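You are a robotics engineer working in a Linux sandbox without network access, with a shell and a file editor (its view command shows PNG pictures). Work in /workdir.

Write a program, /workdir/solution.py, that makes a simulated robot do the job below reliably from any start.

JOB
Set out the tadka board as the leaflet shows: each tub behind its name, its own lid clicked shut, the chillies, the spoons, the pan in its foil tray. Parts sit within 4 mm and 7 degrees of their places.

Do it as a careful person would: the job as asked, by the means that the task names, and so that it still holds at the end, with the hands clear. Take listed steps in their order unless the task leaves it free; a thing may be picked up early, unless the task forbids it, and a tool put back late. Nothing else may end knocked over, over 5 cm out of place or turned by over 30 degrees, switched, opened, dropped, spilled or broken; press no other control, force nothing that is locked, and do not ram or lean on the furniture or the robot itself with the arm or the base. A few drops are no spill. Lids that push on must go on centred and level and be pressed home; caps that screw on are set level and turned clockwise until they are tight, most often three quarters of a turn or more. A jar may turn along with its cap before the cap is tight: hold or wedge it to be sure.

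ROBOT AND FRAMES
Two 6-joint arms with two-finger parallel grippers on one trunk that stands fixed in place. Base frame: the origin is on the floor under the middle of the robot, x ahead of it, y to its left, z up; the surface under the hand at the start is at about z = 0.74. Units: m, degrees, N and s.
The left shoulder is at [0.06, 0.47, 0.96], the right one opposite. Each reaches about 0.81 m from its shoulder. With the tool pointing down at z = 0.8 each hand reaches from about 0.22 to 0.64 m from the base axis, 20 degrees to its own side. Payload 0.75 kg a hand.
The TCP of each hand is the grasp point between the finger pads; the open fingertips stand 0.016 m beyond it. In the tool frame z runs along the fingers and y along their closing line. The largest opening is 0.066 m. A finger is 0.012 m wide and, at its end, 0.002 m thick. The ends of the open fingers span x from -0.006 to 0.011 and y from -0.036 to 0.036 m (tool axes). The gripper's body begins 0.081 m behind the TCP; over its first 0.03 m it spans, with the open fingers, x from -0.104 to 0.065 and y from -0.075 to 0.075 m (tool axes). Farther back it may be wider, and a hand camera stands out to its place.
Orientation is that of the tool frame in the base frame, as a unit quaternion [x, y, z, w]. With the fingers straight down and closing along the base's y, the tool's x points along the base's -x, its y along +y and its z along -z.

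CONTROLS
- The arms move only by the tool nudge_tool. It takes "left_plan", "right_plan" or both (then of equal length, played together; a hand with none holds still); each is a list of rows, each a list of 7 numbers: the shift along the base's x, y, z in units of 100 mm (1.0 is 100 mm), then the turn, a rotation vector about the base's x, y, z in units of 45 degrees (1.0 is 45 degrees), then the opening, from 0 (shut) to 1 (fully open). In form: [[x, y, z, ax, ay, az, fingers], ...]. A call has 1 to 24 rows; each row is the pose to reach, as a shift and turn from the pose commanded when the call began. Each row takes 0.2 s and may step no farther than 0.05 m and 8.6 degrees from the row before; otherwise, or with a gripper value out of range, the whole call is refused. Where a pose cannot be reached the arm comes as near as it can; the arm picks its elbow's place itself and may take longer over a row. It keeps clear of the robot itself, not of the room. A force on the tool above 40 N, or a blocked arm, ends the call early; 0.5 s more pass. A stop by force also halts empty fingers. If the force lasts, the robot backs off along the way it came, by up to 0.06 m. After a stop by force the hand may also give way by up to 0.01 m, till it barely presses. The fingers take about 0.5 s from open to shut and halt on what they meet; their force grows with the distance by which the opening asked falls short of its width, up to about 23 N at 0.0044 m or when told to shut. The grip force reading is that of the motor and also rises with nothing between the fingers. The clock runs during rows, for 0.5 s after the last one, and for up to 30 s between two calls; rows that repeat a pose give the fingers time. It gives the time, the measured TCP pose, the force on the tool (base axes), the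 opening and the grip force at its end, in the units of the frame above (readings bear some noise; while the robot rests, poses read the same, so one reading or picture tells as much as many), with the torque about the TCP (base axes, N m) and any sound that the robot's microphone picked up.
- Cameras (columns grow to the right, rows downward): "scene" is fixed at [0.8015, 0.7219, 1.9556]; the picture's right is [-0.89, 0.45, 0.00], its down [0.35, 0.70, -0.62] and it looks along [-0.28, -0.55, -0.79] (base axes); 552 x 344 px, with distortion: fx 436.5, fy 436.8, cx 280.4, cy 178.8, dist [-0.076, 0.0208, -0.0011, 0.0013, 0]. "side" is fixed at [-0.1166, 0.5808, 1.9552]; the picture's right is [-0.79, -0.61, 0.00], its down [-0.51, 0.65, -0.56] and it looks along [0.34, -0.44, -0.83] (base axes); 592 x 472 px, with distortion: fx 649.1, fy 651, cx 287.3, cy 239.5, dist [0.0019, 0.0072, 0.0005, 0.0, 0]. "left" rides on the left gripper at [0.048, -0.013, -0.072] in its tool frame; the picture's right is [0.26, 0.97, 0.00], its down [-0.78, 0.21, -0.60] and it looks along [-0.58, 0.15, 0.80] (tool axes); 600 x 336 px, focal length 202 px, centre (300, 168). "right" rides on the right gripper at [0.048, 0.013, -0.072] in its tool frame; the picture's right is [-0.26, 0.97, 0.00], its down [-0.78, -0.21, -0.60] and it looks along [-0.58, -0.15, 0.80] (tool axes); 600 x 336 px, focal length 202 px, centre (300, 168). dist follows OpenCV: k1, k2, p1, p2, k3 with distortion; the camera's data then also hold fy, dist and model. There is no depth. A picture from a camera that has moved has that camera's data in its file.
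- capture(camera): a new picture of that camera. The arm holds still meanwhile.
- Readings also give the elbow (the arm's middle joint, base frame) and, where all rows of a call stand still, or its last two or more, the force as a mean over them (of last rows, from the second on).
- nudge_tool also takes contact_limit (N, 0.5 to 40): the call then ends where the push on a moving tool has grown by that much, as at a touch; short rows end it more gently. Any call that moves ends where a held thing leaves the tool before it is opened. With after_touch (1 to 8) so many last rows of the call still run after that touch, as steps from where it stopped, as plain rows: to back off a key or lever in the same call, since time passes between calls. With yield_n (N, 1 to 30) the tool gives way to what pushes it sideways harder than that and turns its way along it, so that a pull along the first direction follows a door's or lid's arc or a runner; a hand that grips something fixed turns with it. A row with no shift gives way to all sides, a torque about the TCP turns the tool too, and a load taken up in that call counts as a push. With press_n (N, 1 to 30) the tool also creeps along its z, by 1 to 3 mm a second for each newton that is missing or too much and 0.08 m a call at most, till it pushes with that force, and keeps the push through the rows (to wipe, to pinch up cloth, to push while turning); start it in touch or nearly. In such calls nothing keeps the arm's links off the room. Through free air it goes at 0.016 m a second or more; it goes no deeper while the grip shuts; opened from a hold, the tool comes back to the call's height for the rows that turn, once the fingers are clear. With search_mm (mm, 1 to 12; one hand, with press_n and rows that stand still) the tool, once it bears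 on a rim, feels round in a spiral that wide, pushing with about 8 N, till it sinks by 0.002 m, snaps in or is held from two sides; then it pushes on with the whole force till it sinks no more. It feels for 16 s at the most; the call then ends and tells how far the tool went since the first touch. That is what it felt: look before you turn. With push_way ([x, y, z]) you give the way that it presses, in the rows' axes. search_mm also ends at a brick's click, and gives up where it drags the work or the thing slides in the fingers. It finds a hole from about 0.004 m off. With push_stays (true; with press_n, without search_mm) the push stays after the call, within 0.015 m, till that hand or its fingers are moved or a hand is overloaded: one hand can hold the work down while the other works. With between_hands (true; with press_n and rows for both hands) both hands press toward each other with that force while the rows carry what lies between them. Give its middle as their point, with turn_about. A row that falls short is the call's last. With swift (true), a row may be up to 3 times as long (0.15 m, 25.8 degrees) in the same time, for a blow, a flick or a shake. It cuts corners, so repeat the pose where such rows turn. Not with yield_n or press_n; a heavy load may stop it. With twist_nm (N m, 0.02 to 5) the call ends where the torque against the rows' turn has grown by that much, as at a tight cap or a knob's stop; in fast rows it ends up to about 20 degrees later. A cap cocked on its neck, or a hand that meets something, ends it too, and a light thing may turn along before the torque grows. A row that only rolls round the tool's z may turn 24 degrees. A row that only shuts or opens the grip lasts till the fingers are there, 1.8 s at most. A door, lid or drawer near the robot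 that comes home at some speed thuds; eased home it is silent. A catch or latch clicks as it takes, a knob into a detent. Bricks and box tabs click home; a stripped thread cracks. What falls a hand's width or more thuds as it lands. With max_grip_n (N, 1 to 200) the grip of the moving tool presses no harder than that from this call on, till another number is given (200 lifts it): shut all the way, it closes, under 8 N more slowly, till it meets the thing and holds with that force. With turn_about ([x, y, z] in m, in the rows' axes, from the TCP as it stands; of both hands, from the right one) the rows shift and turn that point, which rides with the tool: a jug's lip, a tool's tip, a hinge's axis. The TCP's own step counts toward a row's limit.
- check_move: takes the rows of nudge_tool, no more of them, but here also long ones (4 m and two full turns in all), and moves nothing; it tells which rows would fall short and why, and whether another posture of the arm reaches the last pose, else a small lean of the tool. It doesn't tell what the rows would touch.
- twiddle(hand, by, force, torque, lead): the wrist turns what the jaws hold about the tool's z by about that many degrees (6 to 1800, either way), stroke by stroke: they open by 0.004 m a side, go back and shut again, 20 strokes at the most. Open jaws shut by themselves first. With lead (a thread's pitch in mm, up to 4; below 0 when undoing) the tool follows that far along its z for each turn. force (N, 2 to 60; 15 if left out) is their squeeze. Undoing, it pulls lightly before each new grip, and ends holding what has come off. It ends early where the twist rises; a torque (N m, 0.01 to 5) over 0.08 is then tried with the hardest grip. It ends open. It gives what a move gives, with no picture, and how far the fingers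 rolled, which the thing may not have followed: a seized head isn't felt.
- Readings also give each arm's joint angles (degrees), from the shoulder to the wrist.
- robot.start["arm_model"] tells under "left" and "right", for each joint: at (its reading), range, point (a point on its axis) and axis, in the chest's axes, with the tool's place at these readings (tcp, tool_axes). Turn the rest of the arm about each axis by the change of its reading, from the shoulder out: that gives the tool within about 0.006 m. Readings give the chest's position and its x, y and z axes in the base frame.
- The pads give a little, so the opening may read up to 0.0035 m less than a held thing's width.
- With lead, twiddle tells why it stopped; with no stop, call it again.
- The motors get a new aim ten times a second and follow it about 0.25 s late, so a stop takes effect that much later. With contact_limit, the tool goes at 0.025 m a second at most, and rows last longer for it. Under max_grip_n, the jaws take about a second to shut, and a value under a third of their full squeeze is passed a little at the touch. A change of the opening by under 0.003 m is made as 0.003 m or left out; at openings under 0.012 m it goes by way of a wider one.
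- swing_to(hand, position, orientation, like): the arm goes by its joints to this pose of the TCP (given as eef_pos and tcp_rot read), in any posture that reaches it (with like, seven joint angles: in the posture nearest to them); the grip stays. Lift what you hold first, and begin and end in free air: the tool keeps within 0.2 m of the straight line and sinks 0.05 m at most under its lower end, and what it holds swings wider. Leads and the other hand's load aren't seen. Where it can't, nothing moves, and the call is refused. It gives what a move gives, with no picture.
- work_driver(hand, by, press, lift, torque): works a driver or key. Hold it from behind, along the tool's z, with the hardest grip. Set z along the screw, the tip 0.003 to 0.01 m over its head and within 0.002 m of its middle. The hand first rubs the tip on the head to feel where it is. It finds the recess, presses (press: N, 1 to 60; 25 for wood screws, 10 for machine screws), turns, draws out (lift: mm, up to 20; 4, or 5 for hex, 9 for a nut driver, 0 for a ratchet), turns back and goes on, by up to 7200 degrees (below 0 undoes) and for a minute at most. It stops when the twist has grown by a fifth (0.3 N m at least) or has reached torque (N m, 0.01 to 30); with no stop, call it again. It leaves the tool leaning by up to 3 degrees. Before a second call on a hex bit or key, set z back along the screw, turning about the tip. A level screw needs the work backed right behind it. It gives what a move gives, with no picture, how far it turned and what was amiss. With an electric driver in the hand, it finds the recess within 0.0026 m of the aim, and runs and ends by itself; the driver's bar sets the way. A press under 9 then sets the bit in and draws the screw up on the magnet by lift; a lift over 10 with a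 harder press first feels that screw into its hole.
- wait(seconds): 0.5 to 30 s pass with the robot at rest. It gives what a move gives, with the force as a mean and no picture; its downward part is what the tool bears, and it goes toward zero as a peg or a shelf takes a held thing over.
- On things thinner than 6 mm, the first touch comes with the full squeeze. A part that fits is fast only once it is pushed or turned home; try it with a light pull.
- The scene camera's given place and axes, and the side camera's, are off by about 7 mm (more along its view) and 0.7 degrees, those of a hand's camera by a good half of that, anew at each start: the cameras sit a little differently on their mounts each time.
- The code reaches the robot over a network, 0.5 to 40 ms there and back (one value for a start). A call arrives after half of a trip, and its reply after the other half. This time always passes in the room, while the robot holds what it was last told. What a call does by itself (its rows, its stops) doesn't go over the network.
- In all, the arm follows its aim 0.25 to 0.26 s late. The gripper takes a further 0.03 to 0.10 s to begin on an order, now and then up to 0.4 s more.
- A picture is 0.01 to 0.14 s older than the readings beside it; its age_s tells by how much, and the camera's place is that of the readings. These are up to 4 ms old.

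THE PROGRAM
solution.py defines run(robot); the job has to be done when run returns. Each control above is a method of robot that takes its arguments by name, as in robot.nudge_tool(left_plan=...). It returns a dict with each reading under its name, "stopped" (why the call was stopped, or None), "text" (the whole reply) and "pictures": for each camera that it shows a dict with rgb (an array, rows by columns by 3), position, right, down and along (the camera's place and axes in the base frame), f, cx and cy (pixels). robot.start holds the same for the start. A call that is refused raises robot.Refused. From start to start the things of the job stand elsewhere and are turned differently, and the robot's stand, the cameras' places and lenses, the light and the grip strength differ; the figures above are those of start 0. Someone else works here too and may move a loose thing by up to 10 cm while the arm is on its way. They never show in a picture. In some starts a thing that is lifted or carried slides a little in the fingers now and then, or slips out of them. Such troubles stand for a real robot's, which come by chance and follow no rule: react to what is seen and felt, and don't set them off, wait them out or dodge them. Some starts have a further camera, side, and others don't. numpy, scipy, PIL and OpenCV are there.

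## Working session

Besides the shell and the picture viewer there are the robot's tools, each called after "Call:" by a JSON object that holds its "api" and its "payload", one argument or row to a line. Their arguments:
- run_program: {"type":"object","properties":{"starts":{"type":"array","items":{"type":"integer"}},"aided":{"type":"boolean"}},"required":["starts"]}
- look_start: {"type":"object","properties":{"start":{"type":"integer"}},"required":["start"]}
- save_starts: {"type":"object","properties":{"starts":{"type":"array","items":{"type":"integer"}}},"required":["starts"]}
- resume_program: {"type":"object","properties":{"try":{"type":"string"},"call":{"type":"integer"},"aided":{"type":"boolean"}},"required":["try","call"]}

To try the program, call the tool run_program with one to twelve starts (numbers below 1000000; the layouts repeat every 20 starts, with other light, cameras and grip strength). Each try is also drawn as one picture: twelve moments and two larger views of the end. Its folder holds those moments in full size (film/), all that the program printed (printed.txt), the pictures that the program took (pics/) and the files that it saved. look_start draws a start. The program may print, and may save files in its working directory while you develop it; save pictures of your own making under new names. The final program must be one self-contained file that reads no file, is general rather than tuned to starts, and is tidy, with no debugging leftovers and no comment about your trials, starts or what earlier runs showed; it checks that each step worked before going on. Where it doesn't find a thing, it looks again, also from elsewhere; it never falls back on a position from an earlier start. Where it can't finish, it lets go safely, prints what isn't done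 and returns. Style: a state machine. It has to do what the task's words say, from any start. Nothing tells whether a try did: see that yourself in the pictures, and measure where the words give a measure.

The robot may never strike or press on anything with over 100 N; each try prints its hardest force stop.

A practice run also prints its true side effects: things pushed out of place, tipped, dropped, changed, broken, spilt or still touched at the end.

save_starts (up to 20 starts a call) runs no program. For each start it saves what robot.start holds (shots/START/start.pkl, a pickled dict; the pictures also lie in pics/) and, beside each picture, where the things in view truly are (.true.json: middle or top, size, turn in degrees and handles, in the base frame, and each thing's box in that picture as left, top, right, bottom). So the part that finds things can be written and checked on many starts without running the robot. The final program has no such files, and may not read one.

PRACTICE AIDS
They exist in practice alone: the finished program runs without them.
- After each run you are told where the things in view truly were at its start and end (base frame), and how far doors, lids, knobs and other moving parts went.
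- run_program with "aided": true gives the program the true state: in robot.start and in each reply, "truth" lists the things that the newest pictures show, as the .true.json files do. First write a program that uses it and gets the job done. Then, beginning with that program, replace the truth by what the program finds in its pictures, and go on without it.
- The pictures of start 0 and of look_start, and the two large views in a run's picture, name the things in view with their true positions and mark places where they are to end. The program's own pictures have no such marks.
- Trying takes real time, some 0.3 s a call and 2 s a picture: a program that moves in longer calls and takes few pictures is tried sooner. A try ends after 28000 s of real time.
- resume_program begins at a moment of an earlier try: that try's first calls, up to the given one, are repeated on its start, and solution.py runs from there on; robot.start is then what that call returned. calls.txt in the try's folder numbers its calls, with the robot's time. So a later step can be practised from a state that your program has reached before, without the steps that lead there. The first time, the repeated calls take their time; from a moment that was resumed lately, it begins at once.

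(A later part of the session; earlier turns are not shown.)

```bash
cd /workdir; cat src/26_things.py
```

```text
# ----------------------------------------------------------------------------------------------
# The things. Each has its frame in the middle of its foot, with z up as it stands in its place.
# ----------------------------------------------------------------------------------------------
ALL_ROUND = range(0, 360, 15)
LEANS = (-30, -15, 0, 10, 20, 30, 40)


def rings(*profile, count=48):
    """The cloud of a round body, from pairs of radius and height in mm."""
    around = bearings(np.arange(count) * 2 * math.pi / count)
    return np.vstack([(radius * around + height * UP) * MM for radius, height in profile])


def pod(*stations):
    """A cloud of oval rings across x, from their x, y, half width and half height in mm."""
    angles = np.arange(16) * math.pi / 8
    return np.vstack([np.c_[np.full(16, x), y + wide * np.cos(angles), 6 + high * np.sin(angles)]
                      for x, y, wide, high in stations]) * MM


def solid_round(cloud):
    """The upright cylinder or the box that holds the cloud."""
    low, high = cloud.min(0), cloud.max(0)
    upright = low[2] == 0 and np.hypot(cloud[:, 0], cloud[:, 1]).max() < high[0] + 0.1 * MM
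    return Solid(pose((low + high) / 2 * (1, 1, 0) + low * UP), high - low, upright)


@dataclass
class Grasp:
    """The tool's pose in a thing's frame, and how little that way of taking it is liked."""
    tool: np.ndarray
    cost: float = 0.0


def pinches(point, headings, leans=LEANS, best_lean=15, depth=0.0, cost=0.0):
    """Grasps of a point; lengths are in mm and angles in degrees."""
    return [Grasp(pinch(np.array(point) * MM, heading * DEG, lean * DEG, depth * MM),
                  cost + ((lean - best_lean) / 50) ** 2) for heading in headings for lean in leans]


@dataclass
class Rest:
    """A way to lie: the pose over a point of the support, the yaws to try, and the likely supports."""
    attitude: np.ndarray
    yaws: int
    heights: tuple = (MAT_TOP, TABLE, BOARD_TOP)
    period: float = 2 * math.pi
    hidden: float = -1.0


class Thing:
    """Something to be seen and kept clear of. `place` is its pose, or None while that is unknown."""
    clouds = ()                                 # its convex pieces
    paint, step, spacing = PLAIN, EITHER, 3 * MM
    rests = (Rest(np.eye(4), 1),)
    typical_eye = UP                            # whence its outline is typical
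    grain = 4 * MM                              # the step of a search for it
    leeway = spread([0, 0, 8 * DEG], [4 * MM, 4 * MM, 1.5 * MM])
    least_share = 0.5
    grasps = ()
    seats = ()                                  # ways in which it may sit in its place, in the board's frame
    lookalikes = ()                             # turns, in degrees, that leave most of its outline the same

    def __init__(self, name):
        self.tools = np.array([grasp.tool for grasp in self.grasps])
        self.liking = np.exp([-grasp.cost for grasp in self.grasps])
        self.name, self.place, self.last_seen, self.on_board = name, None, None, False
        self.body = [solid_round(cloud) for cloud in self.clouds]
        self.points = np.vstack(self.clouds)
        low, high = self.points.min(0), self.points.max(0)
        self.middle, self.reach = (low + high) / 2, norm(high - low) / 2

    @property
    def centre(self):
        return apply(self.place, self.middle)

    def shape(self, eye):
        return Outline(self.paint).silhouette(self.clouds, eye, self.spacing, self.step)

    def accepts(self, fit):
        return fit.matched > self.least_share * (fit.seen + 10) and fit.painted > 0.35

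    def solids(self):
        return [] if self.place is None else [solid.placed(self.place) for solid in self.body]

    def lose(self):
        if self.place is not None:
            self.place, self.last_seen, self.on_board = None, np.r_[self.centre[:2], BOARD_TOP], False


class Board(Thing):
    """It is taken by the walls between its holes and its edges."""
    clouds = (lattice((-145, 145), (-130, 130), (-26, 0)), lattice((-135.4, -10.8), (11, 93), (0, 6.2)),
              lattice((-135.3, -10.9), (103, 124.8), (0, 36)))
    rests = (Rest(np.eye(4), 60, (BOARD_TOP,)),)
    grain = 10 * MM
    leeway = spread([3 * DEG, 3 * DEG, 5 * DEG], 10 * MM)
    least_share = 0.6
    grasps = [grasp for point, heading in (((-140.5, -60, -7), 90), ((-73, -126.5, -7), 0),
                                           *(((138.7, y, -7), 90) for y in (-68, 12, 92)),
                                           *(((x, 122.2, -7), 0) for x in (38, 110)))
              for grasp in pinches(point, (heading, heading + 180))]
    gape = 30 * MM

    def shape(self, eye):
        return board_shape(eye)


class Mat(Thing):
    clouds = (lattice((-160, 160), (-125, 125), (0, 9)),)
    rests = (Rest(np.eye(4), 120, (TABLE,), math.pi),)

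    def shape(self, eye):
        return Outline(PALE).rectangle(-0.16, 0.16, -0.125, 0.125, 9 * MM, 8 * MM)


class Holder(Thing):
    clouds = (lattice((-75, 75), (-13, 13), (0, 36)),)
    rests = (Rest(np.eye(4), 60, (MAT_TOP, TABLE), math.pi),)

    def shape(self, eye):
        outline = Outline(PALE).rectangle(-0.075, 0.075, -0.013, 0.013, 36 * MM, self.spacing)
        foot = Outline().rectangle(-0.075, 0.075, -0.013, 0.013, 0, self.spacing)
        facing = ((foot.points - eye) * foot.inward).sum(1) > 0.01
        return outline.add(foot.points[facing], foot.along[facing], foot.inward[facing])


class Part(Thing):
    """A thing that goes on the board: `goal` is its place in the board's frame, `base` what it needs there."""
    girth, gape, squeeze = 0.0, 0.0, 12.0       # its width in the grip, the opening round it, the force
    girth_range = 9 * MM                        # by how much that width differs in a sound grasp
    socket = HOLE_DEPTH                         # how deep it goes into its place
    first_touch = 8 * MM                        # by how much the hand stays high if it lands on the rim
    stuck_above = 5.5 * MM                      # from what height above its place it counts as not in
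    drop = -2 * MM                              # how far above its place the hand aims to let go
    swivels = (0,)                              # by how many degrees the shutting fingers may turn it
    any_yaw = large = False
    tolerance = 2.6 * MM

    def __init__(self, name, goal, base=None):
        super().__init__(name)
        self.goal, self.base = goal, base
        self.load = self.points[::1 + len(self.points) // 70]
        self.done = False

    def take(self, arm):
        arm.set_opening(0.0, rows=2, max_grip_n=self.squeeze)

    def in_grip(self, tool, place, lifted):
        """Guesses at its pose in the fingers that took it at this place, and how far off they may be."""
        if lifted:
            guesses, leeway = [place], spread_along(tool[:3, :3], (1.2, 4, 1.2), (3, 0.6, 3))
        else:
            guesses = [spun(place, turn * DEG, apply(tool, FINGERTIP)) for turn in self.swivels]
            leeway = spread(0.5 * DEG, np.array([2, 2, 0.5]) * MM)
        leeway[2, 2] += (np.ptp(self.swivels) * DEG / 15) ** 2
        return guesses, leeway

    def grasp_liking(self, target):
        """How well each grasp suits the way into its goal."""
        return np.ones(len(self.tools))

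    def way_in(self, target):
        """Its poses, as seen from the target, from just above that down into it."""
        mouth = max(self.drop, self.socket - 5.5 * MM)
        heights = np.linspace(mouth, self.drop, 1 + math.ceil((mouth - self.drop) / (11 * MM)))
        return [pose(height * UP) for height in (self.socket + 4 * MM, *heights)]

    def miss(self, board):
        """How far it is from its goal: sideways, upward and by turn."""
        twist = twist_between(self.goal, inverse(board) @ self.place)
        return norm(twist[3:5]), twist[5], tilt_of(self.place) if self.any_yaw else norm(twist[:3])

    def jammed(self, board):
        return False

    def sits(self, board, strict):
        sideways, upward, turn = self.miss(board)
        return (sideways < (self.tolerance if strict else 3.9 * MM) and abs(upward) < 4 * MM
                and turn < (4.5 if strict else 6.8) * DEG)


class RoundPart(Part):
    typical_eye = np.array([0.13, 0.0, 0.2])
    leeway = spread(0, [4 * MM, 4 * MM, 1.5 * MM])
    any_yaw = True


class Tub(RoundPart):
    """Its label faces -y. `legible` tells whether the last look showed the label."""
    clouds = (rings((18.6, 0), (20.1, 0.7), (20.75, 2.3), (20.75, 47.7)),)
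    AROUND = bearings((np.arange(360) + 90.5) * DEG)
    WALL = 20.75 * MM * AROUND + (8 + 0.5 * np.arange(72))[:, None, None] * MM * UP
    step = RISES
    least_share = 0.42
    grasps = [grasp for heading in ALL_ROUND
              for grasp in pinches((0, 0, 31), [heading], LEANS, 25, 6, wrap((heading - 90) * DEG) ** 2 / 6)]
    girth, gape, squeeze = 41 * MM, 52 * MM, 30.0
    any_yaw = legible = False
    tolerance = 3.5 * MM

    def __init__(self, colour):
        super().__init__(f"{SPICES[colour]} tub", pose((*WELLS[colour], -HOLE_DEPTH)))
        self.colour, self.paint = colour, PAINTS[colour]

    def sits(self, board, strict):
        return super().sits(board, strict) and (self.legible or not strict)

    def pattern(self):
        """How the points of the wall are meant to look: 1 for white, 0 for colour or ink."""
        ink = np.zeros((90, 600), np.uint8)
        cv2.putText(ink, SPICES[self.colour].upper(), (10, 70), cv2.FONT_HERSHEY_SIMPLEX, 2, 255, 8)
        x, y, wide, high = cv2.boundingRect(ink)
        half = round(32 * high / wide)
        name = cv2.resize(ink[y:y + high, x:x + wide], (100, 2 * half), interpolation=cv2.INTER_AREA)
        pattern = np.full(self.WALL.shape[:2], float(self.colour == "white"))
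        pattern[21:51, 123:237] = 1
        pattern[36 - half:36 + half, 130:230] -= name[::-1] / 255
        return pattern

    def label_scores(self, place, view, solids):
        """For each degree of turn, how much the view speaks for the label lying there, or against it."""
        def soften(image, wide, high):
            return gaussian_filter(image, (2 * high, 2.76 * wide), mode=("nearest", "wrap"))

        wall, pattern = apply(place, self.WALL), self.pattern()
        sight = view.eye - wall[36]
        facing = (unit(sight) * (self.AROUND @ place[:3, :3].T)).sum(1)
        pixel, squarest = norm(sight[0]) / view.focal / MM, max(0.2, facing.max())
        weights = view.sees(wall.reshape(-1, 3), solids, 0.0).reshape(pattern.shape)
        weights = weights * np.maximum(0, facing - 0.3 * squarest) * 0.18 / max(pixel, 0.5) ** 2
        level = np.log(view.sample(view.rgb, view.project(wall)).min(2) + 14)
        detail = np.clip(level - soften(level * weights, 4, 4) / (soften(weights, 4, 4) + 1e-8), -0.6, 0.6)
        model = 0.55 * (soften(pattern, 0.7 * pixel, 0.7 * pixel / squarest) - soften(pattern, 4, 4))
        gains, costs = np.fft.rfft(2 * weights * detail), np.fft.rfft(weights)
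        shapes, sizes = np.fft.rfft(model).conj(), np.fft.rfft(model ** 2).conj()
        return np.max([np.fft.irfft((gains * np.roll(shapes, rise, 0) - costs * np.roll(sizes, rise, 0)).sum(0))
                       for rise in range(-6, 7, 2)], 0)

    def label_turn(self, place, views, solids):
        """By how much the tub is turned from this place; an unseen label lies where the views don't reach."""
        scores = sum((self.label_scores(place, view, solids) for view in views), np.zeros(360))
        self.legible = scores.max() > 0.7
        if not self.legible:
            scores = gaussian_filter(scores, 25, mode="wrap") + 0.7 * (np.arange(360) == 0)
        return wrap(scores.argmax() * DEG)


class Lid(RoundPart):
    HEIGHT = 12.8 * MM
    SEAT = 38.3 * MM
    clouds = (rings((23.7, 0), (23.7, 11.6), (23.3, 12.4), (22.5, 12.8)),)
    step, spacing = RISES, 2.5 * MM
    grasps = pinches((0, 0, 5.5), ALL_ROUND)
    girth, gape, squeeze = 46.5 * MM, 58 * MM, 30.0
    socket, first_touch, stuck_above, drop = 9.5 * MM, 4.2 * MM, 3.8 * MM, -1 * MM

    def __init__(self, tub):
        super().__init__(f"{tub.colour} lid", raised(tub.goal, self.SEAT), tub)
        self.paint, self.shut = tub.paint, False

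    def shape(self, eye):
        """Its edge does not show against its own tub."""
        outline = super().shape(eye)
        if self.place is None or self.base.place is None:
            return outline
        tub = self.base.body[0].placed(inverse(self.place) @ self.base.place)
        return outline[~tub.hides(eye, eye + 3 * (outline.points - eye), 0.0)]

    def sits(self, board, strict):
        """Till it is shut it has some play on its tub."""
        sideways, upward, tilt = self.miss(board)
        return sideways < 12 * MM if self.shut else sideways < 4.8 * MM and abs(upward) < 4 * MM and tilt < 8 * DEG


class Chilli(Part):
    """Its tip points along +x. Where there is little room it is taken askew, and may turn in the grip."""
    clouds = (pod((-29.5, 3.4, 1.8, 1.7), (-28, 3.1, 5, 3.8), (-19, 1.1, 7.3, 4.8)),
              pod((-21, 1.2, 6.7, 4.5), (-12, 0.2, 9.6, 5.2), (-6, -0.5, 8.1, 5.2), (-1, -0.7, 5.8, 5)),
              pod((-3, -0.7, 5.8, 5), (8, -0.2, 8, 5), (18, 0.9, 5.3, 4.1), (30, 2.8, 0.9, 0.4)))
    paint, step, spacing = PAINTS["maroon"], RISES, 2.2 * MM
    rests = (Rest(np.eye(4), 24),)
    swivels = range(-54, 55, 9)
    grasps = [grasp for skew in (0, -12, 12, -24, 24, -36, 36)
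              for grasp in pinches((-10, 0, 5), (skew, 180 + skew), cost=math.sqrt(abs(skew) / 25))]
    girth, gape, squeeze = 18.2 * MM, 36 * MM, 4.0
    socket, stuck_above, drop = TRAY_TOP - TRAY_FLOOR + 1 * MM, 9 * MM, 3.5 * MM

    def __init__(self, name, groove):
        super().__init__(name, pose((groove, GROOVE_Y, TRAY_FLOOR), rot_z(math.pi / 2)))


class Spoon(Part):
    """Its hollow faces -y. It is taken by the edges of its handle, with the fingers leaning clear of its bowl."""
    spacing = 2.2 * MM
    typical_eye = np.array([0.0, -1.0, 0.1])
    leeway = spread([1.5 * DEG, 1.5 * DEG, 5 * DEG], [4 * MM, 4 * MM, 1.5 * MM])
    grasps = (pinches((0, 0, 47), [90], (31, 33), 45, 2, 0.3) + pinches((0, 0, 53), [90], (37, 41, 45, 55, 65), 45, 4)
              + pinches((0, 0, 66), [90], (47, 55, 65, 80, 95, 110, 125), 45, 4, 0.15))
    girth, gape, squeeze = 10 * MM, 19 * MM, 30.0
    girth_range = 1.7 * MM
    socket, first_touch, drop = RAIL_TOP - SLOT_FLOOR, 4 * MM, -1 * MM
    tolerance = 3.5 * MM

    def __init__(self, name, slot, length, radius, depth):
        self.bowl = pose((0, -0.7 * MM, (length - radius) * MM), rot_x(-math.pi / 2))
        self.radius = radius * MM
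        cap = rings(*[(radius * math.cos(a), depth * math.sin(a)) for a in np.arange(5) * 21 * DEG], count=24)
        handle = [lattice((-half, half), (-1, 1), [z])
                  for half, z in ((5.8, 0), (6, 33), (4.2, length - 2 * radius + 1))]
        self.clouds = (np.vstack(handle), apply(self.bowl, cap))
        standing = Rest(pose((0, 0, 4 * MM), rot_z(math.pi)), 6, (MAT_TOP,), math.pi, hidden=36 * MM)
        face_up = pose((0, 0, 1 * MM), rot_x(math.atan2(depth - 1.7, length - radius) - math.pi / 2))
        face_down = pose((0, 0, 1.7 * MM), rot_z(math.pi) @ rot_x(math.pi / 2))
        self.rests = (standing, *(Rest(shifted(attitude, [0, -self.bowl[2, 3], 0]), 48)
                                  for attitude in (face_up, face_down)))
        super().__init__(name, pose((slot, SLOT_Y, SLOT_FLOOR)))
        self.body[1] = Solid(self.bowl, np.array([2 * radius, 2 * radius, depth]) * MM, True)

    def shape(self, eye):
        count = round(5 * self.radius / self.spacing) if eye[1] < 0 else 0
        hollow = Outline(Paint(contrast=0.08)).arc((0, 0, 0), self.radius, count, FALLS).placed(self.bowl)
        return hollow.silhouette(self.clouds, eye, self.spacing)

    def miss(self, board):
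        """Its turn about the handle is left to the slot."""
        sideways, upward, turn = super().miss(board)
        return sideways, upward, tilt_of(self.place) if turn < 20 * DEG else turn


class Foil(RoundPart):
    """It is taken by a facet of its wall, gently. It fits its recess so tightly that it jams at a slant
    on its way in. So it is set down with a chosen side low, and that side is then poked from within."""
    clouds = (rings((60.5, 0), (60.5, 27)),)
    grasps = [Grasp(spun(grasp.tool, turn * DEG, np.zeros(3)), grasp.cost)
              for turn in np.arange(16) * 22.5 for grasp in pinches((59, 0, 16.5), (-90, 90), best_lean=25)]
    girth, gape, squeeze, drop = 2.8 * MM, 24 * MM, 5.0, 1 * MM
    FACET, FACET_WIDTH = 22.5 * DEG, 3.35 * MM
    LOW_SIDE = 225 * DEG
    POKES = ((0, 7.4), (20, 6.8), (0, 6.6), (10, 6.6))          # degrees beside the low side, and mm high
    large = True
    tolerance = 3.3 * MM

    def __init__(self):
        super().__init__("foil tray", pose((*FOIL_SEAT, -HOLE_DEPTH)))
        self.seats = [self.goal, raised(self.goal, 10 * MM)]
        lows = self.LOW_SIDE + np.radians([0, 20, -20, 45, -45, 90, -90, 135, -135, 180])
        self.seats += [self.goal @ self.dipped(low, tilt, shift, 0) for low in lows
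                       for tilt, shift in ((5.5, 0), (8.5, -3), (11, -10))]

    @staticmethod
    def dipped(side, tilt, shift, height):
        """Its pose with the edge on one side lowest, at this height and this far beyond its place."""
        low = bearings(side)
        return twisted(np.eye(4), np.r_[np.cross(UP, low) * tilt * DEG, (low * shift + UP * height) * MM], 0.06 * low)

    def take(self, arm, widest=math.inf):
        arm.nip(self.squeeze, widest)

    def in_grip(self, tool, place, lifted):
        """It droops, and it swings sideways as its wall lines up with the fingers."""
        tip = apply(tool, FINGERTIP)
        near = unit(tip - place[:3, 3] - place[:3, 2] * ((tip - place[:3, 3]) @ place[:3, 2]))
        along = np.cross(place[:3, 2], near)
        guesses = [twisted(place, np.r_[-along * droop * DEG, along * swing * MM], tip)
                   for droop in (0, 3, 6) for swing in (-5, 0, 5)]
        return guesses, spread_along(np.array([near, along, place[:3, 2]]).T, (3, 3, 0.01), (1.2, 3, 2.5))

    def grasp_liking(self, target):
        """It is best held at the side that is to be low, and else close to that."""
        sides = unit(self.tools[:, :2] @ np.r_[FINGERTIP, 1]) @ target[:2, :2].T
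        off = np.abs(wrap(np.arctan2(sides[:, 1], sides[:, 0]) - self.LOW_SIDE))
        return np.exp(-off / (35 * DEG)) * (off < 50 * DEG)

    def way_in(self, target):
        if norm(target[:3, 3] - self.goal[:3, 3]) > 1 * MM:
            return super().way_in(target)
        return [self.dipped(self.LOW_SIDE - yaw_of(target), 5, -4, height) for height in (24, 10, self.drop / MM)]

    def poke(self, beside, height, skew):
        """The shut fingers' poses above the wall's foot, before it and against it, in the board's frame.
        They have to push well below the recess's rim, but must keep off the thin floor."""
        side = self.LOW_SIDE + beside * DEG
        out = bearings(side)
        rotation = tool_rotation(side + math.pi + skew * DEG, 0)
        rotation = from_rotvec(np.cross(out, UP) * (14 + abs(skew) / 3) * DEG) @ rotation
        height += 6 * (1 - math.cos(beside * DEG)) + abs(skew) / 35
        return np.array([self.goal @ pose((radius * out + level * UP) * MM, rotation) @ pose(-FINGER_EDGES[1])
                         for radius, level in ((47, 20), (51.5, height), (58.7, height))])

    def sits(self, board, strict):
        _, upward, tilt = self.miss(board)
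        return super().sits(board, strict) and upward + 0.06 * tilt < (5.5 if strict else 7.5) * MM

    def jammed(self, board):
        """Tells whether its low side is in the recess, where it can be poked."""
        place = inverse(board @ self.goal) @ self.place
        return norm(place[:2, 3]) < 12 * MM and apply(place, 0.06 * bearings(self.LOW_SIDE))[2] < 5.5 * MM

    def shape(self, eye):
        if self.on_board and self.place is not None:
            return Outline(GREY_ON_WOOD).arc((0, 0, 27.6 * MM), 60.2 * MM, 96, RISES)
        outline = Outline(PALE).arc((0, 0, 27.6 * MM), 60.2 * MM, 96)
        toward = math.atan2(eye[1], eye[0])
        outline.arc((0, 0, 5.5 * MM), 59 * MM, 30, middle=toward + math.pi, span=2.4)
        if math.hypot(eye[0], eye[1]) > 0.08:
            outline.arc((0, 0, 0), 59.6 * MM, 16, middle=toward, span=1.3)
        return outline


class Pan(Part):
    """Its handle points along +x."""
    clouds = (rings((47, 0), (53, 8), (53, 37)),
              np.vstack([lattice((70, 146), (-8.2, 8.2), (31, 43)), lattice((70, 146), (-10.2, 10.2), (33, 41))]))
    rests = (Rest(np.eye(4), 36),)
    lookalikes = range(8, 360, 8)
    grain = 6 * MM
    grasps = pinches((80, 0, 35), (0, 180), depth=3)
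    girth, gape, squeeze = 21.5 * MM, 36 * MM, 30.0
    socket = 27 * MM
    large = True
    tolerance = 2.3 * MM

    def __init__(self, foil):
        super().__init__("pan", raised(foil.goal, 4.5 * MM) @ pose(rotation=rot_z(-math.pi / 2)), foil)

    def shape(self, eye):
        rim = Outline().arc((0, 0, 36.7 * MM), 50.4 * MM, 90, FALLS)
        return rim.silhouette(self.clouds[1:], eye, self.spacing, FALLS)
```

```bash
cd /workdir; cat src/40_find.py src/45_scene.py; cat dev/build.py dev/trace.py exp/truthlog.py
```

```text
# ----------------------------------------------------------------------------------------------
# Finding a thing anywhere on the table.
# ----------------------------------------------------------------------------------------------
TABLE_AREA = np.array([[0.18, -0.58], [0.78, 0.58]])
SIGHT = 0.45
SLANT = spread([7 * DEG, 7 * DEG, 0], 5 * MM)


def area_round(point, reach):
    return np.clip([point[:2] - reach, point[:2] + reach], *TABLE_AREA)


def clearance(points, solids):
    return np.min([solid.distance(points) for solid in solids] + [np.ones(points.shape[:-1])], 0)


def likely_places(thing, views, solids, rest, height, area, count):
    """The poses, lying in this way, at which the thing's outline best agrees with the views."""
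    xs, ys = (np.arange(low, high + thing.grain, thing.grain) for low, high in area.T)
    grid = np.stack(np.meshgrid(xs, ys, [height], indexing="ij"), -1).reshape(-1, 3)
    vacant = clearance(grid + UP * apply(rest.attitude, thing.middle)[2], solids) > 0
    yaws = np.arange(rest.yaws) * rest.period / rest.yaws
    outline = thing.shape(thing.typical_eye).placed(rest.attitude)
    outline = outline[outline.points[:, 2] >= rest.hidden].thinned(30 + round(200 * thing.reach))
    few = outline.thinned(7)
    total, weight = np.zeros((2, len(grid), len(yaws)), np.float32)
    for view in views:
        slopes = view.slopes(outline.paint, 0.5 * thing.grain / MM)
        offsets = view.eye - grid
        distances = np.linalg.norm(offsets, axis=1)
        ahead = vacant & (-offsets @ view.camera[:3, 2] > 0.4 * distances) & (distances < SIGHT + thing.reach)
        cells, turns = np.nonzero(ahead[:, None] & (total > 0.15 * (weight - 0.6)))
        for first in range(0, len(cells), 8000):
            cell, turn = cells[first:first + 8000], turns[first:first + 8000]
            facing = np.arctan2(offsets[cell, 1], offsets[cell, 0]) if rest.yaws == 1 else yaws[turn]
            agreed, seen = sweep(view, slopes, few, grid[cell], facing)
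            hopeful = agreed > 0.17 * seen
            agreed[hopeful], seen[hopeful] = sweep(view, slopes, outline, grid[cell[hopeful]], facing[hopeful])
            nearness = np.minimum(1, (0.25 + thing.reach) / distances[cell]) ** 2
            total[cell, turn] += agreed * nearness
            weight[cell, turn] += seen * nearness
    scores = (total - 0.2 * weight) / (weight.max(1, keepdims=True) + 1)
    best = peaks_of(scores.max(1).reshape(len(xs), -1), count)
    return [pose(grid[cell], rot_z(yaws[scores[cell].argmax()])) @ rest.attitude
            for cell in best if scores[cell].max() > 0]


def views_of(thing, place, views, solids, count):
    """The views that show most of the thing from nearest."""
    points = apply(place, thing.shape(thing.typical_eye).thinned(24).points)
    worth = [view.sees(points, solids).mean() / norm(view.eye - points.mean(0)) for view in views]
    return [views[k] for k in np.argsort(worth)[::-1][:count] if worth[k] > 0.3 / (SIGHT + thing.reach)]


def fit_thing(thing, guess, views, solids, search=0, leeway=None):
    """Fits a thing that rests about as guessed."""
    views = views_of(thing, guess, views, solids, 5)
    if not views:
        return Fit(guess, guess[:3, 3])
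    return fit_outline(views, thing.shape, guess, thing.leeway if leeway is None else leeway,
                       apply(guess, thing.middle), search, solids, tries=2)


def fit_askew(thing, guess, views, solids):
    """Fits a thing that may lean to any side."""
    leans = np.vstack([np.zeros(3), 12 * DEG * bearings(np.arange(6) * 60 * DEG)])
    guesses = [twisted(guess, np.r_[lean, 0, 0, 0], apply(guess, thing.middle)) for lean in leans]
    return max((fit_thing(thing, guess, views, solids, 16, thing.leeway + SLANT) for guess in guesses),
               key=lambda fit: fit.merit)


def best_turned(thing, fit, views, solids):
    """Where a fit leaves something to be desired, the best of it and of those that look much like it."""
    turns = thing.lookalikes if fit.share < 0.8 else ()
    return max([fit, *(fit_thing(thing, fit.place @ pose(rotation=rot_z(turn * DEG)), views, solids) for turn in turns)],
               key=lambda fit: fit.merit)


def find(thing, views, solids, area):
    """The fit of the thing if the views show it in this area, else None."""
    def worth(fit):
        return fit.matched / (fit.seen + 60) * min(1, 2 * fit.painted)

    doubtful = []
    for rest in thing.rests:
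        for height in rest.heights:
            fits = []
            for guess in likely_places(thing, views, solids, rest, height, area, 6):
                socket = [Solid(pose(guess[:3, 3]), (0.03, 0.03, rest.hidden))] if rest.hidden > 0 else []
                fits.append(fit_thing(thing, guess, views, solids + socket, 12 if thing.grain > 8 * MM else 0))
            if fits and thing.accepts(max(fits, key=worth)):
                return best_turned(thing, max(fits, key=worth), views, solids)
            doubtful += fits
    fits = [fit_askew(thing, fit.place, views, solids) for fit in sorted(doubtful, key=worth)[-2:]
            if isinstance(thing, Part)]
    return max((fit for fit in fits if thing.accepts(fit) and fit.share > 0.65), key=worth, default=None)


TABLE_SOLID = Solid(pose((0.5, 0, 0)), (1.0, 2.0, TABLE))
TRUNK = Solid(pose((0, 0, TABLE)), (0.35, 1.3, 0.095))
SIDE_FENCES = [Solid(pose((0.5, side * 0.76, TABLE)), (1.0, 0.2, 1.0)) for side in SIDES.values()]


class Scene:
    """What is known of the table: the board, the parts in the leaflet's order, and what they came on."""

    def __init__(self, calibration):
        self.calibration = calibration
        self.board, self.holder = Board("tadka board"), Holder("spoon holder")
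        self.mats = [Mat("mat of the tubs"), Mat("mat of the pan")]
        self.tubs = [Tub(colour) for colour in WELLS]
        self.lids = [Lid(tub) for tub in self.tubs]
        self.chillies = [Chilli(f"{side} chilli", x) for side, x in zip(("left", "middle", "right"), GROOVES)]
        self.spoons = [Spoon("large spoon", SLOTS[0], 129.7, 20.7, 15.0),
                       Spoon("medium spoon", SLOTS[1], 117.6, 14.4, 10.3),
                       Spoon("small spoon", SLOTS[2], 106.2, 9.0, 6.0)]
        self.foil = Foil()
        self.pan = Pan(self.foil)
        middle_first = self.spoons[1:] + self.spoons[:1]
        self.steps = [self.tubs, self.lids, self.chillies, middle_first, [self.foil], [self.pan]]
        self.parts = [self.pan, self.foil, *self.tubs, *self.lids, *self.chillies, *self.spoons]
        self.keep_out = [TRUNK, *SIDE_FENCES]

    def loose_solids(self, *but):
        return [solid for thing in (*self.parts, self.holder) if thing not in but for solid in thing.solids()]

    def obstacles(self, *but):
        return self.loose_solids(*but) + self.board.solids()[2:] + self.keep_out

    def supports(self):
        return [TABLE_SOLID, *self.board.solids()[:1], *(solid for mat in self.mats for solid in mat.solids())]

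    def blinds(self, thing):
        """What may hide the thing from a camera."""
        return self.loose_solids(thing) + self.board.solids()[::2]

    def on_board(self, place):
        return self.board.solids()[0].distance(place[:3, 3] * (1, 1, 0) + UP * (BOARD_TOP - 0.01)) < 0

    def board_moved(self, place):
        for part in self.parts:
            if part.place is not None and self.board.place is not None and self.on_board(part.place):
                part.place = place @ inverse(self.board.place) @ part.place
        self.board.place = place

    def watch_board(self, view):
        """Learns what the view tells of the board and the arm; tells whether it showed the board."""
        calibration, board, solids = self.calibration, self.board, self.loose_solids()
        view.camera, fit = calibration.camera(view.hand, view.q), None
        if board.place is not None:
            doubt = 2 * calibration.doubt(view.hand, view.q) + spread(1 * DEG, 4 * MM)
            fit = fit_outline([view], board.shape, board.place, doubt, view.eye, 30, solids, 3)
            if fit.seen < (60 if fit.share > 0.8 else 120 if fit.share > 0.65 else 200):
                return False
        if fit is None or fit.share <= 0.65:
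            fit = find(board, [view], [], TABLE_AREA if fit is None else area_round(board.centre, 0.14))
            if fit is None or fit.seen < 200:
                return False
            calibration.loosen_board(0.1, fit.place)
        calibration.learn(view, fit)
        view.camera = calibration.camera(view.hand, view.q)
        self.board_moved(calibration.board)
        return True

    def by_label(self, tub, place, views):
        turn = tub.label_turn(place, views_of(tub, place, views, [], 10), self.blinds(tub))
        return place @ pose(rotation=rot_z(turn))

    def note(self, thing, place, views):
        """Records a fitted place; a tub's turn comes from its label, a standing spoon's from its holder."""
        if isinstance(thing, Tub):
            place = self.by_label(thing, place, views)
            if self.on_board(place):
                self.lids[self.tubs.index(thing)].goal[:2, 3] = (inverse(self.board.place) @ place)[:2, 3]
        elif isinstance(thing, Lid) and thing.shut:
            tub = thing.base
            under = shifted(tub.place, (place[:3, 3] - tub.place[:3, 3]) * (1, 1, 0))
            turned = self.by_label(tub, under, views)
            tub.place = turned if tub.legible else under
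        elif isinstance(thing, Spoon) and clearance(place[:3, 3], self.holder.solids()) < 5 * MM:
            place = spun(place, wrap(2 * (yaw_of(self.holder.place) - yaw_of(place))) / 2, place[:3, 3])
        thing.place = place

    def search(self, thing, views, area):
        solids = self.board.solids() if thing is self.holder else self.blinds(thing)
        fit = find(thing, views, solids, area)
        if fit is not None:
            self.note(thing, fit.place, views)
        if isinstance(thing, Part) and (fit is None or self.on_board(fit.place)):
            found, thing.place = thing.place, self.board.place @ thing.goal
            if not self.refit(thing, views):
                thing.place = found

    def search_all(self, views):
        """Finds whatever is missing; each part is first looked for among the others of its kind."""
        def search_among(thing, others, reach, middle=np.median):
            centres = [other.centre for other in others if other.place is not None and not self.on_board(other.place)]
            if thing.place is None and centres:
                self.search(thing, views, area_round(middle(centres, 0), reach))

        for part in self.parts:
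            kin = [other for other in self.parts if type(other) is type(part)]
            search_among(part, kin + [self.holder] * isinstance(part, Spoon), 0.13)
            if part.place is None:
                self.search(part, views, TABLE_AREA)
        standing = [spoon for spoon in self.spoons if spoon.place is not None and tilt_of(spoon.place) < 20 * DEG]
        search_among(self.holder, standing, 0.06)
        search_among(self.mats[0], self.tubs + self.lids, 0.06, np.mean)
        search_among(self.mats[1], [self.pan, self.foil, *self.chillies, *standing], 0.06, np.mean)

    def guess_facets(self):
        """The foil's facets can't be seen. Till one is felt, it is taken to lie square on its mat."""
        foil, mat = self.foil, self.mats[1]
        if foil.place is not None and mat.place is not None:
            foil.place = pose(foil.place[:3, 3], rot_z(yaw_of(mat.place) + foil.FACET / 2))

    def fence_off(self):
        """Keeps the hands out of the space behind the work, where the leaflet leans."""
        back = max(apply(thing.place, thing.points)[:, 0].max()
                   for thing in (self.board, *self.parts) if thing.place is not None)
        leaflet = Solid(pose((back + 0.11, 0, TABLE - 0.02), rot_y(18 * DEG)), (0.1, 0.55, 0.45))
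        self.keep_out = [TRUNK, *SIDE_FENCES, leaflet]

    def refit(self, thing, views):
        """Fits the thing near its known place, level or else askew; tells whether it is there."""
        solids, leeway = self.blinds(thing), thing.leeway.copy()
        on_board = thing.on_board = self.on_board(thing.place)
        if on_board:
            leeway[5, 5] = (0.6 * MM) ** 2
        fits = [fit_thing(thing, thing.place, views, solids, 20, leeway + SLANT * (on_board and thing.large))]
        fits += [fit_thing(thing, self.board.place @ seat, views, solids, 0, leeway + SLANT)
                 for seat in thing.seats if on_board]
        fit = best_turned(thing, max(fits, key=lambda fit: fit.merit), views, solids)
        if fit.share < 0.7 and (on_board or not thing.accepts(fit)):
            askew = fit_askew(thing, thing.place, views, solids)
            fit = askew if askew.merit > 1.4 * fit.merit and askew.share > 0.65 else fit
        if not thing.accepts(fit):
            return False
        self.note(thing, fit.place, views)
        return True

    def check_neighbours(self, part, view):
        """Brings the things round a part up to date; tells whether none of them is plainly gone."""
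        all_there, level = True, spread([0, 0, 4 * DEG], [4 * MM, 4 * MM, 0])
        for thing in (self.holder, *self.parts):
            if thing is part or thing.place is None or self.on_board(thing.place):
                continue
            if norm(thing.centre - part.centre) < thing.reach + 0.08:
                whole = len(thing.shape(apply(inverse(thing.place), view.eye)))
                fit = fit_thing(thing, thing.place, [view], self.blinds(thing), 14, np.minimum(level, thing.leeway))
                if thing.accepts(fit) and fit.seen > 0.5 * whole:
                    thing.place = fit.place
                elif fit.seen > 0.7 * whole and fit.share < 0.3:
                    thing.lose()
                    all_there = False
        return all_there
"""build.py [experiment.py]: joins src/*.py into dev/lib.py; solution.py = lib (+ harness + experiment)"""
import sys,glob
lib=''.join(open(f).read() for f in sorted(glob.glob('/workdir/src/*.py')))
open('/workdir/dev/lib.py','w').write(lib)
if len(sys.argv)>1:
    extra='' if sys.argv[1]=='final' else '\n'+open('/workdir/dev/harness.py').read()+'\n'+'\n'.join(open(f).read() for f in sys.argv[1:])
    open('/workdir/solution.py','w').write(lib+extra)

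# ---- development only: tracing -------------------------------------------------------------
import pickle, time, traceback, copy
_F=open('log.txt','w'); _SNAP=[]; _REC=[]; _J=[None]; _FITS=[]
np.set_printoptions(precision=1,suppress=True,linewidth=200)
import builtins
def _log(*a): builtins.print(*a,file=_F,flush=True)
import io,zlib
class _P(pickle.Pickler):
    def persistent_id(s,o):
        if isinstance(o,Rec): return '@robot'
        if isinstance(o,type) and o.__module__==__name__: return o.__name__
        if isinstance(o,dict) and 'pictures' in o: return ('@reply',{k:v for k,v in o.items() if k!='pictures'})
def _dumps(o): b=io.BytesIO(); _P(b).dump(o); return zlib.compress(b.getvalue(),1)
def _loads(b,robot):
    u=pickle.Unpickler(io.BytesIO(zlib.decompress(b))) if 0 else type('U',(pickle.Unpickler,),{'persistent_load':lambda s,p: robot if p=='@robot' else p[1] if isinstance(p,tuple) else globals()[p]})(io.BytesIO(zlib.decompress(b)))
    return u.load()
def _fmt(tw): return f"r{(tw[:3]/DEG).round(1)} s{(tw[3:]/MM).round(1)}"
def _wrap(cls,name,after):
    f=getattr(cls,name)
    def g(s,*a,**k):
        before=after(s,None,None,*a,**k); r=f(s,*a,**k)
        try: after(s,before if before is not None else True,r,*a,**k)
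        except Exception as e: _log('  trace',name,repr(e)[:60])
        return r
    setattr(cls,name,g)
_fo=fit_outline
def fit_outline(*a,**k):
    r=_fo(*a,**k); _FITS.append(r); del _FITS[:-30]; return r
def _state(name):
    f=getattr(Job,name)
    def g(s):
        R=s.robot; c=time.process_time()
        if name in('choose','plan'):
            _SNAP.append((len(R.log)-1,len(_REC),name,_dumps(s.__dict__)))
        if name!='choose': _log(f"{name.upper()} {s.part.name if s.part else ''} #{len(R.log)-1} t{max(a.reply['time'] for a in s.arms):.0f}")
        try: r=f(s)
        except Exception as e: _log('  !!',type(e).__name__,str(e)[:80]); raise
        if name=='plan' and r is State.APPROACH:
            t=s.transfer; tl=s.part.place@t.grasp; m=twist_between(s.part.goal,t.target)
            _log(f"  {t.arm.hand} head {heading_of(t.arm.hand,tl)/DEG:.0f}->{heading_of(t.arm.hand,s.scene.board.place@t.target@t.grasp)/DEG:.0f} lean {180-tilt_of(tl)/DEG:.0f}{'' if tl[2,0]<=0 else 'neg'} off {norm(m[3:])/MM:.0f}mm {norm(m[:3])/DEG:.0f}d cpu {time.process_time()-c:.1f}")
        if name in('survey','find'): _log('  missing',[t.name for t in (*s.scene.parts,s.scene.holder,*s.scene.mats) if t.place is None],f'cpu {time.process_time()-c:.0f}')
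        if name in('survey','bring_board') and s.scene.board.place is not None: b=s.scene.board.place; _log(f"  board {b[0,3]:.3f} {b[1,3]:.3f} {yaw_of(b)/DEG:.1f} cpu {time.process_time()-c:.0f}")
        if name=='grasp': _log(f"  w {s.transfer.arm.width/MM:.1f} g {s.transfer.arm.reply[s.transfer.arm.hand+'_grip_force']}")
        return r
    setattr(Job,name,g)
for _n in State:
    if _n is not State.END: _state(_n.name.lower())
def _pic(s,b,r):
    if b is not None: j=_J[0]; _REC.append(dict(hand=s.hand,q=s.q.copy(),width=s.width,call=len(j.robot.log)-1,part=j.part.name if j.part else None,held=None if j.held is None else j.held.copy(),taken=j.taken))
_wrap(Arm,'picture',_pic)
def _look(s,b,r,arm):
    if b is not None: _REC[-1].update(camera=r.camera.copy(),tool=arm.tool,board=s.scene.board.place,places={t.name:t.place for t in (*s.scene.parts,s.scene.holder)})
_wrap(Job,'look',_look)
def _refit(s,b,r,thing,views):
    if b is None: _FITS.clear(); return thing.place
    d=twist_between(b,thing.place); m=twist_between(thing.goal,inverse(s.board.place)@thing.place)
    _log(f"  refit {thing.name} p{len(_REC)} {'ok' if r else 'FAIL'}",' '.join(f'{f.share:.2f}/{f.seen}' for f in _FITS),'change',_fmt(d),*(['miss',_fmt(m)] if s.on_board(thing.place) else []),f'legible {thing.legible}' if isinstance(thing,Tub) else '')
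_wrap(Scene,'refit',_refit)
def _held(s,b,r,*a,**k):
    if b is None: _FITS.clear()
    if b is not None: f=max((f for f in _FITS if norm(f.centre-apply(s.transfer.arm.tool,FINGERTIP))<.03),key=lambda f:f.merit); d=twist_between(s.taken@pose(inverse(s.taken)[:3,:3]@(FINGERTIP-s.taken[:3,3])),s.held@pose(inverse(s.taken)[:3,:3]@(FINGERTIP-s.taken[:3,3]))); _log(f"  held p{len(_REC)} {f.share:.2f}/{f.seen}",_fmt(d),f"w {s.transfer.arm.width/MM:.1f} board {_FITS[0].share:.2f}/{_FITS[0].seen}",f'legible {s.part.legible}' if isinstance(s.part,Tub) else '')
_wrap(Job,'see_held',_held)
def _lower(s,b,r,nudge):
    if b is not None: _log(f"  lower {nudge/MM} -> {r/MM:.1f}",_fmt(twist_between(s.way_in()[-1],s.transfer.arm.tool)),s.transfer.arm.reply[s.transfer.arm.hand+'_contact_force'])
_wrap(Job,'lower',_lower)
def _push(s,b,r,contact,force):
    if b is not None: _log(f"  push {force}",_fmt(twist_between(contact,s.tool)),s.reply[s.hand+'_contact_force'],s.reply.get('heard') or '')
_wrap(Arm,'push_down',_push)
def _read(s,b,r,reply):
    if b is not None and (reply.get("stopped") or reply.get("heard") not in(None,"snap")): _log("  EVENT",s.hand,(reply.get("stopped") or "").replace("; the commanded pose is now the measured one","")[-60:],reply.get('heard'))
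_wrap(Arm,'read',_read)
def _loosen(s,b,r,shift,place=None):
    if b is not None and shift>1.1*MM: _log(f'  loosen {shift/MM:.1f}')
_wrap(Calibration,'loosen_board',_loosen)
def _lose(s,b,r):
    if b is None and s.place is not None: _log('  LOST',s.name)
_wrap(Thing,'lose',_lose)
def _note(s,b,r,thing,views,area):
    if b is not None and _J[0].part is not None: _log('  search',thing.name,None if thing.place is None else (thing.place[:3,3]/MM).round(),'' if thing.place is None else f'tilt {tilt_of(thing.place)/DEG:.0f}')
_wrap(Scene,'search',_note)
def _REFRESH(s):
    new=Scene(s.calibration)
    for a,b in zip(s.scene.parts+[s.scene.board],new.parts+[new.board]):
        for k in ('goal','seats','tools','liking','body','load','points','middle','reach','clouds','rests'):
            if k in b.__dict__: setattr(a,k,getattr(b,k))
_init=Job.__init__; _run=run
def _newinit(s,robot):
    _J[0]=s
    if not globals().get('RESUME'): _init(s,robot)
    else:
        import base64; s.__dict__.update(_loads(base64.b64decode(RESUME),robot)); _REFRESH(s)
        Job.survey=lambda s: State.CHOOSE
        for a in s.arms: a.grip=0.
Job.__init__=_newinit
def run(robot):
    R=Rec(robot); t0=time.time()
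    try: _run(R)
    except Exception: _log(traceback.format_exc()); print(traceback.format_exc()[-600:])
    finally:
        _log(f'real {time.time()-t0:.0f}s'); R.dump(); pickle.dump(_REC,open('rec.pkl','wb')); pickle.dump(_SNAP,open('snap.pkl','wb'))
def _nip(s,b,r,*a):
    if b is None: return len(s.robot.log)
    _log('  nip',' '.join(f"{q[s.hand+'_gripper_width']/MM:.1f}/{q[s.hand+'_grip_force']:.1f}" for n,a,q in s.robot.log[b:][1::2]))
_wrap(Arm,'nip',_nip)
_PRINTED=[]
def print(*a):
    _PRINTED.append(a)
    if len(_PRINTED)<5 or not str(a[0]).startswith('Setback'): builtins.print(*(str(x).replace('Setback on trying to ','')[-150:] if str(x).startswith('Setback') else x for x in a))
def _examine(s,b,r,part,*a,**k):
    if b is not None and isinstance(part,Lid) and part.shut: _log(f"  label {wrap(yaw_of(part.base.place)-yaw_of(s.scene.board.place))/DEG:.1f} {part.base.legible}")
_wrap(Job,'examine',_examine)
def _T(s,name):
    for n,k,r in s.robot.log[::-1]:
        for t in r.get('truth') or []:
            if name in t['name']: return t
def _ft(s):
    t,b=_T(s,'foil'),_T(s,'board')
    return t and b and '%d/%dy%d'%(round(t['centre'][2]*1000-765),t['tilt'],(t['yaw']-b['yaw'])%22.5)
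_mv=Arm.move
def _move(s,*a,**k):
    r=_mv(s,*a,**k); j=_J[0]
    if 'push' in k:
        p=apply(inverse(j.scene.board.place@j.scene.foil.goal)@s.tool,FINGER_EDGES[1])/MM
        j.pk=getattr(j,'pk',[])+['(%.1f %.1f)'%(norm(p[:2]),p[2]),_ft(j)]
    elif k.get('stride')==.008 and getattr(j,'pk',0): j.pk+=[_ft(j),'|']
    return r
Arm.move=_move
_ck=Job.check
def _check(s):
    if s.part is s.scene.foil: _log('  POKES',*getattr(s,'pk',[]),'now',_ft(s)); s.pk=[]
    return _ck(s)
Job.check=_check
```

```bash
cd /workdir/dev; cat b_survey.py; cat ed.py; cat harness.py; cat lg.sh; cat moves.py | head -40
```

```text
"""b_survey.py PATTERN...: redo the runs' searches offline and compare with the truth"""
from util import *
import lib,util,multiprocessing as mp
def one(run):
    R,L,F=rec(run); j=snap(run,0); S=pickle.load(open(f'/workdir/runs/{run}/snap.pkl','rb')); n=S[0][1]; cal=j.calibration
    vs=[vw(run,k,cal) for k in range(1,n+1)]; sc=Scene(cal); sc.board.place=j.scene.board.place; t0=time.process_time(); sh={}
    o=lib.find
    def f(th,*a):
        r=o(th,*a)
        if r: sh[th.name]=r.share
        return r
    lib.find=f; sc.search_all(vs); lib.find=o; out=[]
    T={}
    for _,_,r in L[:S[0][0]]:
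        for t in r.get('truth') or []: T[t['name']+str(round(t['centre'][0],2))*('chilli' in t['name'])]=t
    for a,b in zip((*sc.parts,sc.holder,*sc.mats),(*j.scene.parts,j.scene.holder,*j.scene.mats)):
        if a.place is None: out.append(a.name+' MISSING'); continue
        ts=[t for t in T.values() if all(w in t['name'] for w in a.name.replace('tray','').split()[isinstance(a,Chilli):])]
        if ts and isinstance(a,Part): d=min(norm(truth_pose(t)[:2,3]-a.place[:2,3]) for t in ts)
        elif b.place is not None: d=norm(a.place[:2,3]-b.place[:2,3])
        else: d=0
        if d>9*MM: out.append(f'{a.name} {d/MM:.0f}mm {sh.get(a.name,0):.2f}')
    util._CAP.clear()
    return run,round(time.process_time()-t0),out,[(type(a).__name__,sh.get(a.name,0)) for a in sc.parts]
runs=[os.path.basename(d) for p in sys.argv[1:] for d in sorted(glob.glob(f'/workdir/runs/{p}*')) if os.path.exists(d+'/snap.pkl')]
with mp.Pool(2) as p: Rs=p.map(one,runs,1)
for r in Rs:
    if r[2]: print(*r[:3])
print('cpu',np.percentile([r[1] for r in Rs],[50,100]),len(Rs))
for k in ('Pan','Foil','Tub','Lid','Chilli','Spoon'): print(k,np.sort([s for r in Rs for n,s in r[3] if n==k and s])[:6])
def sub(f,a,b,n=1):
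    f='/workdir/src/'+f if not f.startswith('/') else f
    import glob
    if not f.endswith('.py'): f=glob.glob(f+'*')[0]
    s=open(f).read(); assert s.count(a)==n,(f,a,s.count(a)); open(f,'w').write(s.replace(a,b))
import pickle, time, numpy as np
class Rec:
    """logs calls and replies; pictures are stored by the runner itself"""
    def __init__(s,robot):
        s._r=robot; s.start=robot.start; s.Refused=robot.Refused; s.log=[('start',{},s.strip(robot.start))]
    def strip(s,r):
        r=dict(r); r['pictures']={k:{a:b for a,b in v.items() if a!='rgb'} for k,v in r.get('pictures',{}).items()}; return r
    def __getattr__(s,n):
        f=getattr(s._r,n)
        def call(**k):
            if len(s.log)>globals().get('_MAX',2500): raise RuntimeError('too many calls')
            r=f(**k); s.log.append((n,k,s.strip(r))); return r
        return call
    def dump(s): pickle.dump(s.log,open('log.pkl','wb'))
#!/bin/bash
grep -v "^PLAN\|^APPROACH\|^CARRY\|^SET_DOWN\|^CHECK\|left the tool" /workdir/runs/$1*/log.txt | sed -E 's/(ok|FAIL) ([0-9.]+\/[0-9]+ ){4,}/\1 ... /' | cut -c1-230
"""moves.py RUN [names]: when things truly moved while not being the current part"""
from util import *
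run=sys.argv[1]; L=pickle.load(open(glob.glob(f'/workdir/runs/{run}*/log.pkl')[0],'rb'))
import re
heads=[(int(m.group(3)),m.group(1),m.group(2).strip()) for l in open(glob.glob(f'/workdir/runs/{run}*/log.txt')[0]) if (m:=re.match(r'([A-Z_]+) (.*?)#(\d+)',l))]
last={}; n=0
for i,(nm,k,r) in enumerate(L):
    h=([x for x in heads if x[0]<i] or [(0,'','')])[-1]; out=[]
    for t in r.get('truth') or []:
        key=t['name']; c=np.array(t['centre'])*1000
        if 'chilli' in key: continue
        if key in last:
            c0,y0,t0=last[key]; d=norm(c-c0); dy=wrap((t['yaw']-y0)*DEG)/DEG
            own=h[2] and set(h[2].split())<=set(key.split())|{'tray'} or (h[1]=='BRING_BOARD' and 'board' in key)
            if (d>4 or abs(dy)>4) and not own: out.append(f"{key.split()[0 if 'spoon' in key or 'tub' in key else -1]} {d:.0f}mm {dy:.0f}d")
            if not (d>4 or abs(dy)>4 or own): continue
        last[key]=(c,t['yaw'],t['tilt'])
    if out and n<int(sys.argv[2] if len(sys.argv)>2 else 14): n+=1; print(i,h[1],h[2],'|',', '.join(out[:4]),f'+{len(out)-4}' if len(out)>4 else '')
```

```bash
cd /workdir/dev; python3 - <<'EOF'
from ed import sub
sub('26_','rot_z(math.pi)), 6, (MAT_TOP,)','rot_z(math.pi)), 12, (MAT_TOP,)')
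EOF
python3 build.py; time python3 b_survey.py 077 075
```

```text
077_start126 27 ['spoon holder 29mm 0.76']
077_start139 30 ['cumin tub 9mm 0.85', 'small spoon 11mm 0.61']
075_start80 28 ['spoon holder 14mm 0.81']
075_start85 30 ['pan 11mm 0.88', 'foil tray 12mm 0.82', 'ghee tub 11mm 0.81', 'hing tub 10mm 0.70', 'cumin tub 12mm 0.75', 'mustard tub 10mm 0.75', 'garlic tub 10mm 0.77', 'turmeric tub 12mm 0.57', 'left chilli 11mm 0.91', 'middle chilli 11mm 0.88', 'right chilli 10mm 0.84', 'large spoon 14mm 0.85', 'medium spoon 14mm 0.88', 'small spoon 13mm 0.85']
075_start88 30 ['spoon holder 11mm 0.89']
075_start91 42 ['small spoon 46mm 0.54', 'mat of the pan 17mm 0.77']
075_start93 31 ['pan 10mm 0.93', 'foil tray 9mm 0.80', 'large spoon 11mm 0.83', 'medium spoon 9mm 0.89']
075_start95 58 ['ghee tub 10mm 0.56', 'hing tub 9mm 0.53', 'cumin tub 12mm 0.75', 'mustard tub 11mm 0.70', 'garlic tub 12mm 0.51', 'turmeric tub 11mm 0.57', 'yellow lid 11mm 0.89']
075_start96 31 ['spoon holder 30mm 0.78']
075_start97 29 ['pan 11mm 0.91', 'foil tray 10mm 0.81', 'left chilli 9mm 0.96', 'middle chilli 10mm 0.96', 'large spoon 12mm 0.89', 'medium spoon 11mm 0.91', 'small spoon 10mm 0.84']
cpu [29. 58.] 24
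Pan [0.67 0.72 0.74 0.76 0.8  0.81]
Foil [0.67 0.68 0.69 0.7  0.7  0.71]
Tub [0.47 0.48 0.49 0.49 0.51 0.52]
Lid [0.55 0.57 0.6  0.6  0.65 0.65]
Chilli [0.69 0.72 0.72 0.73 0.76 0.76]
Spoon [0.54 0.61 0.64 0.65 0.7  0.7 ]
real	6m33.728s
user	11m59.163s
sys	0m26.375s
```

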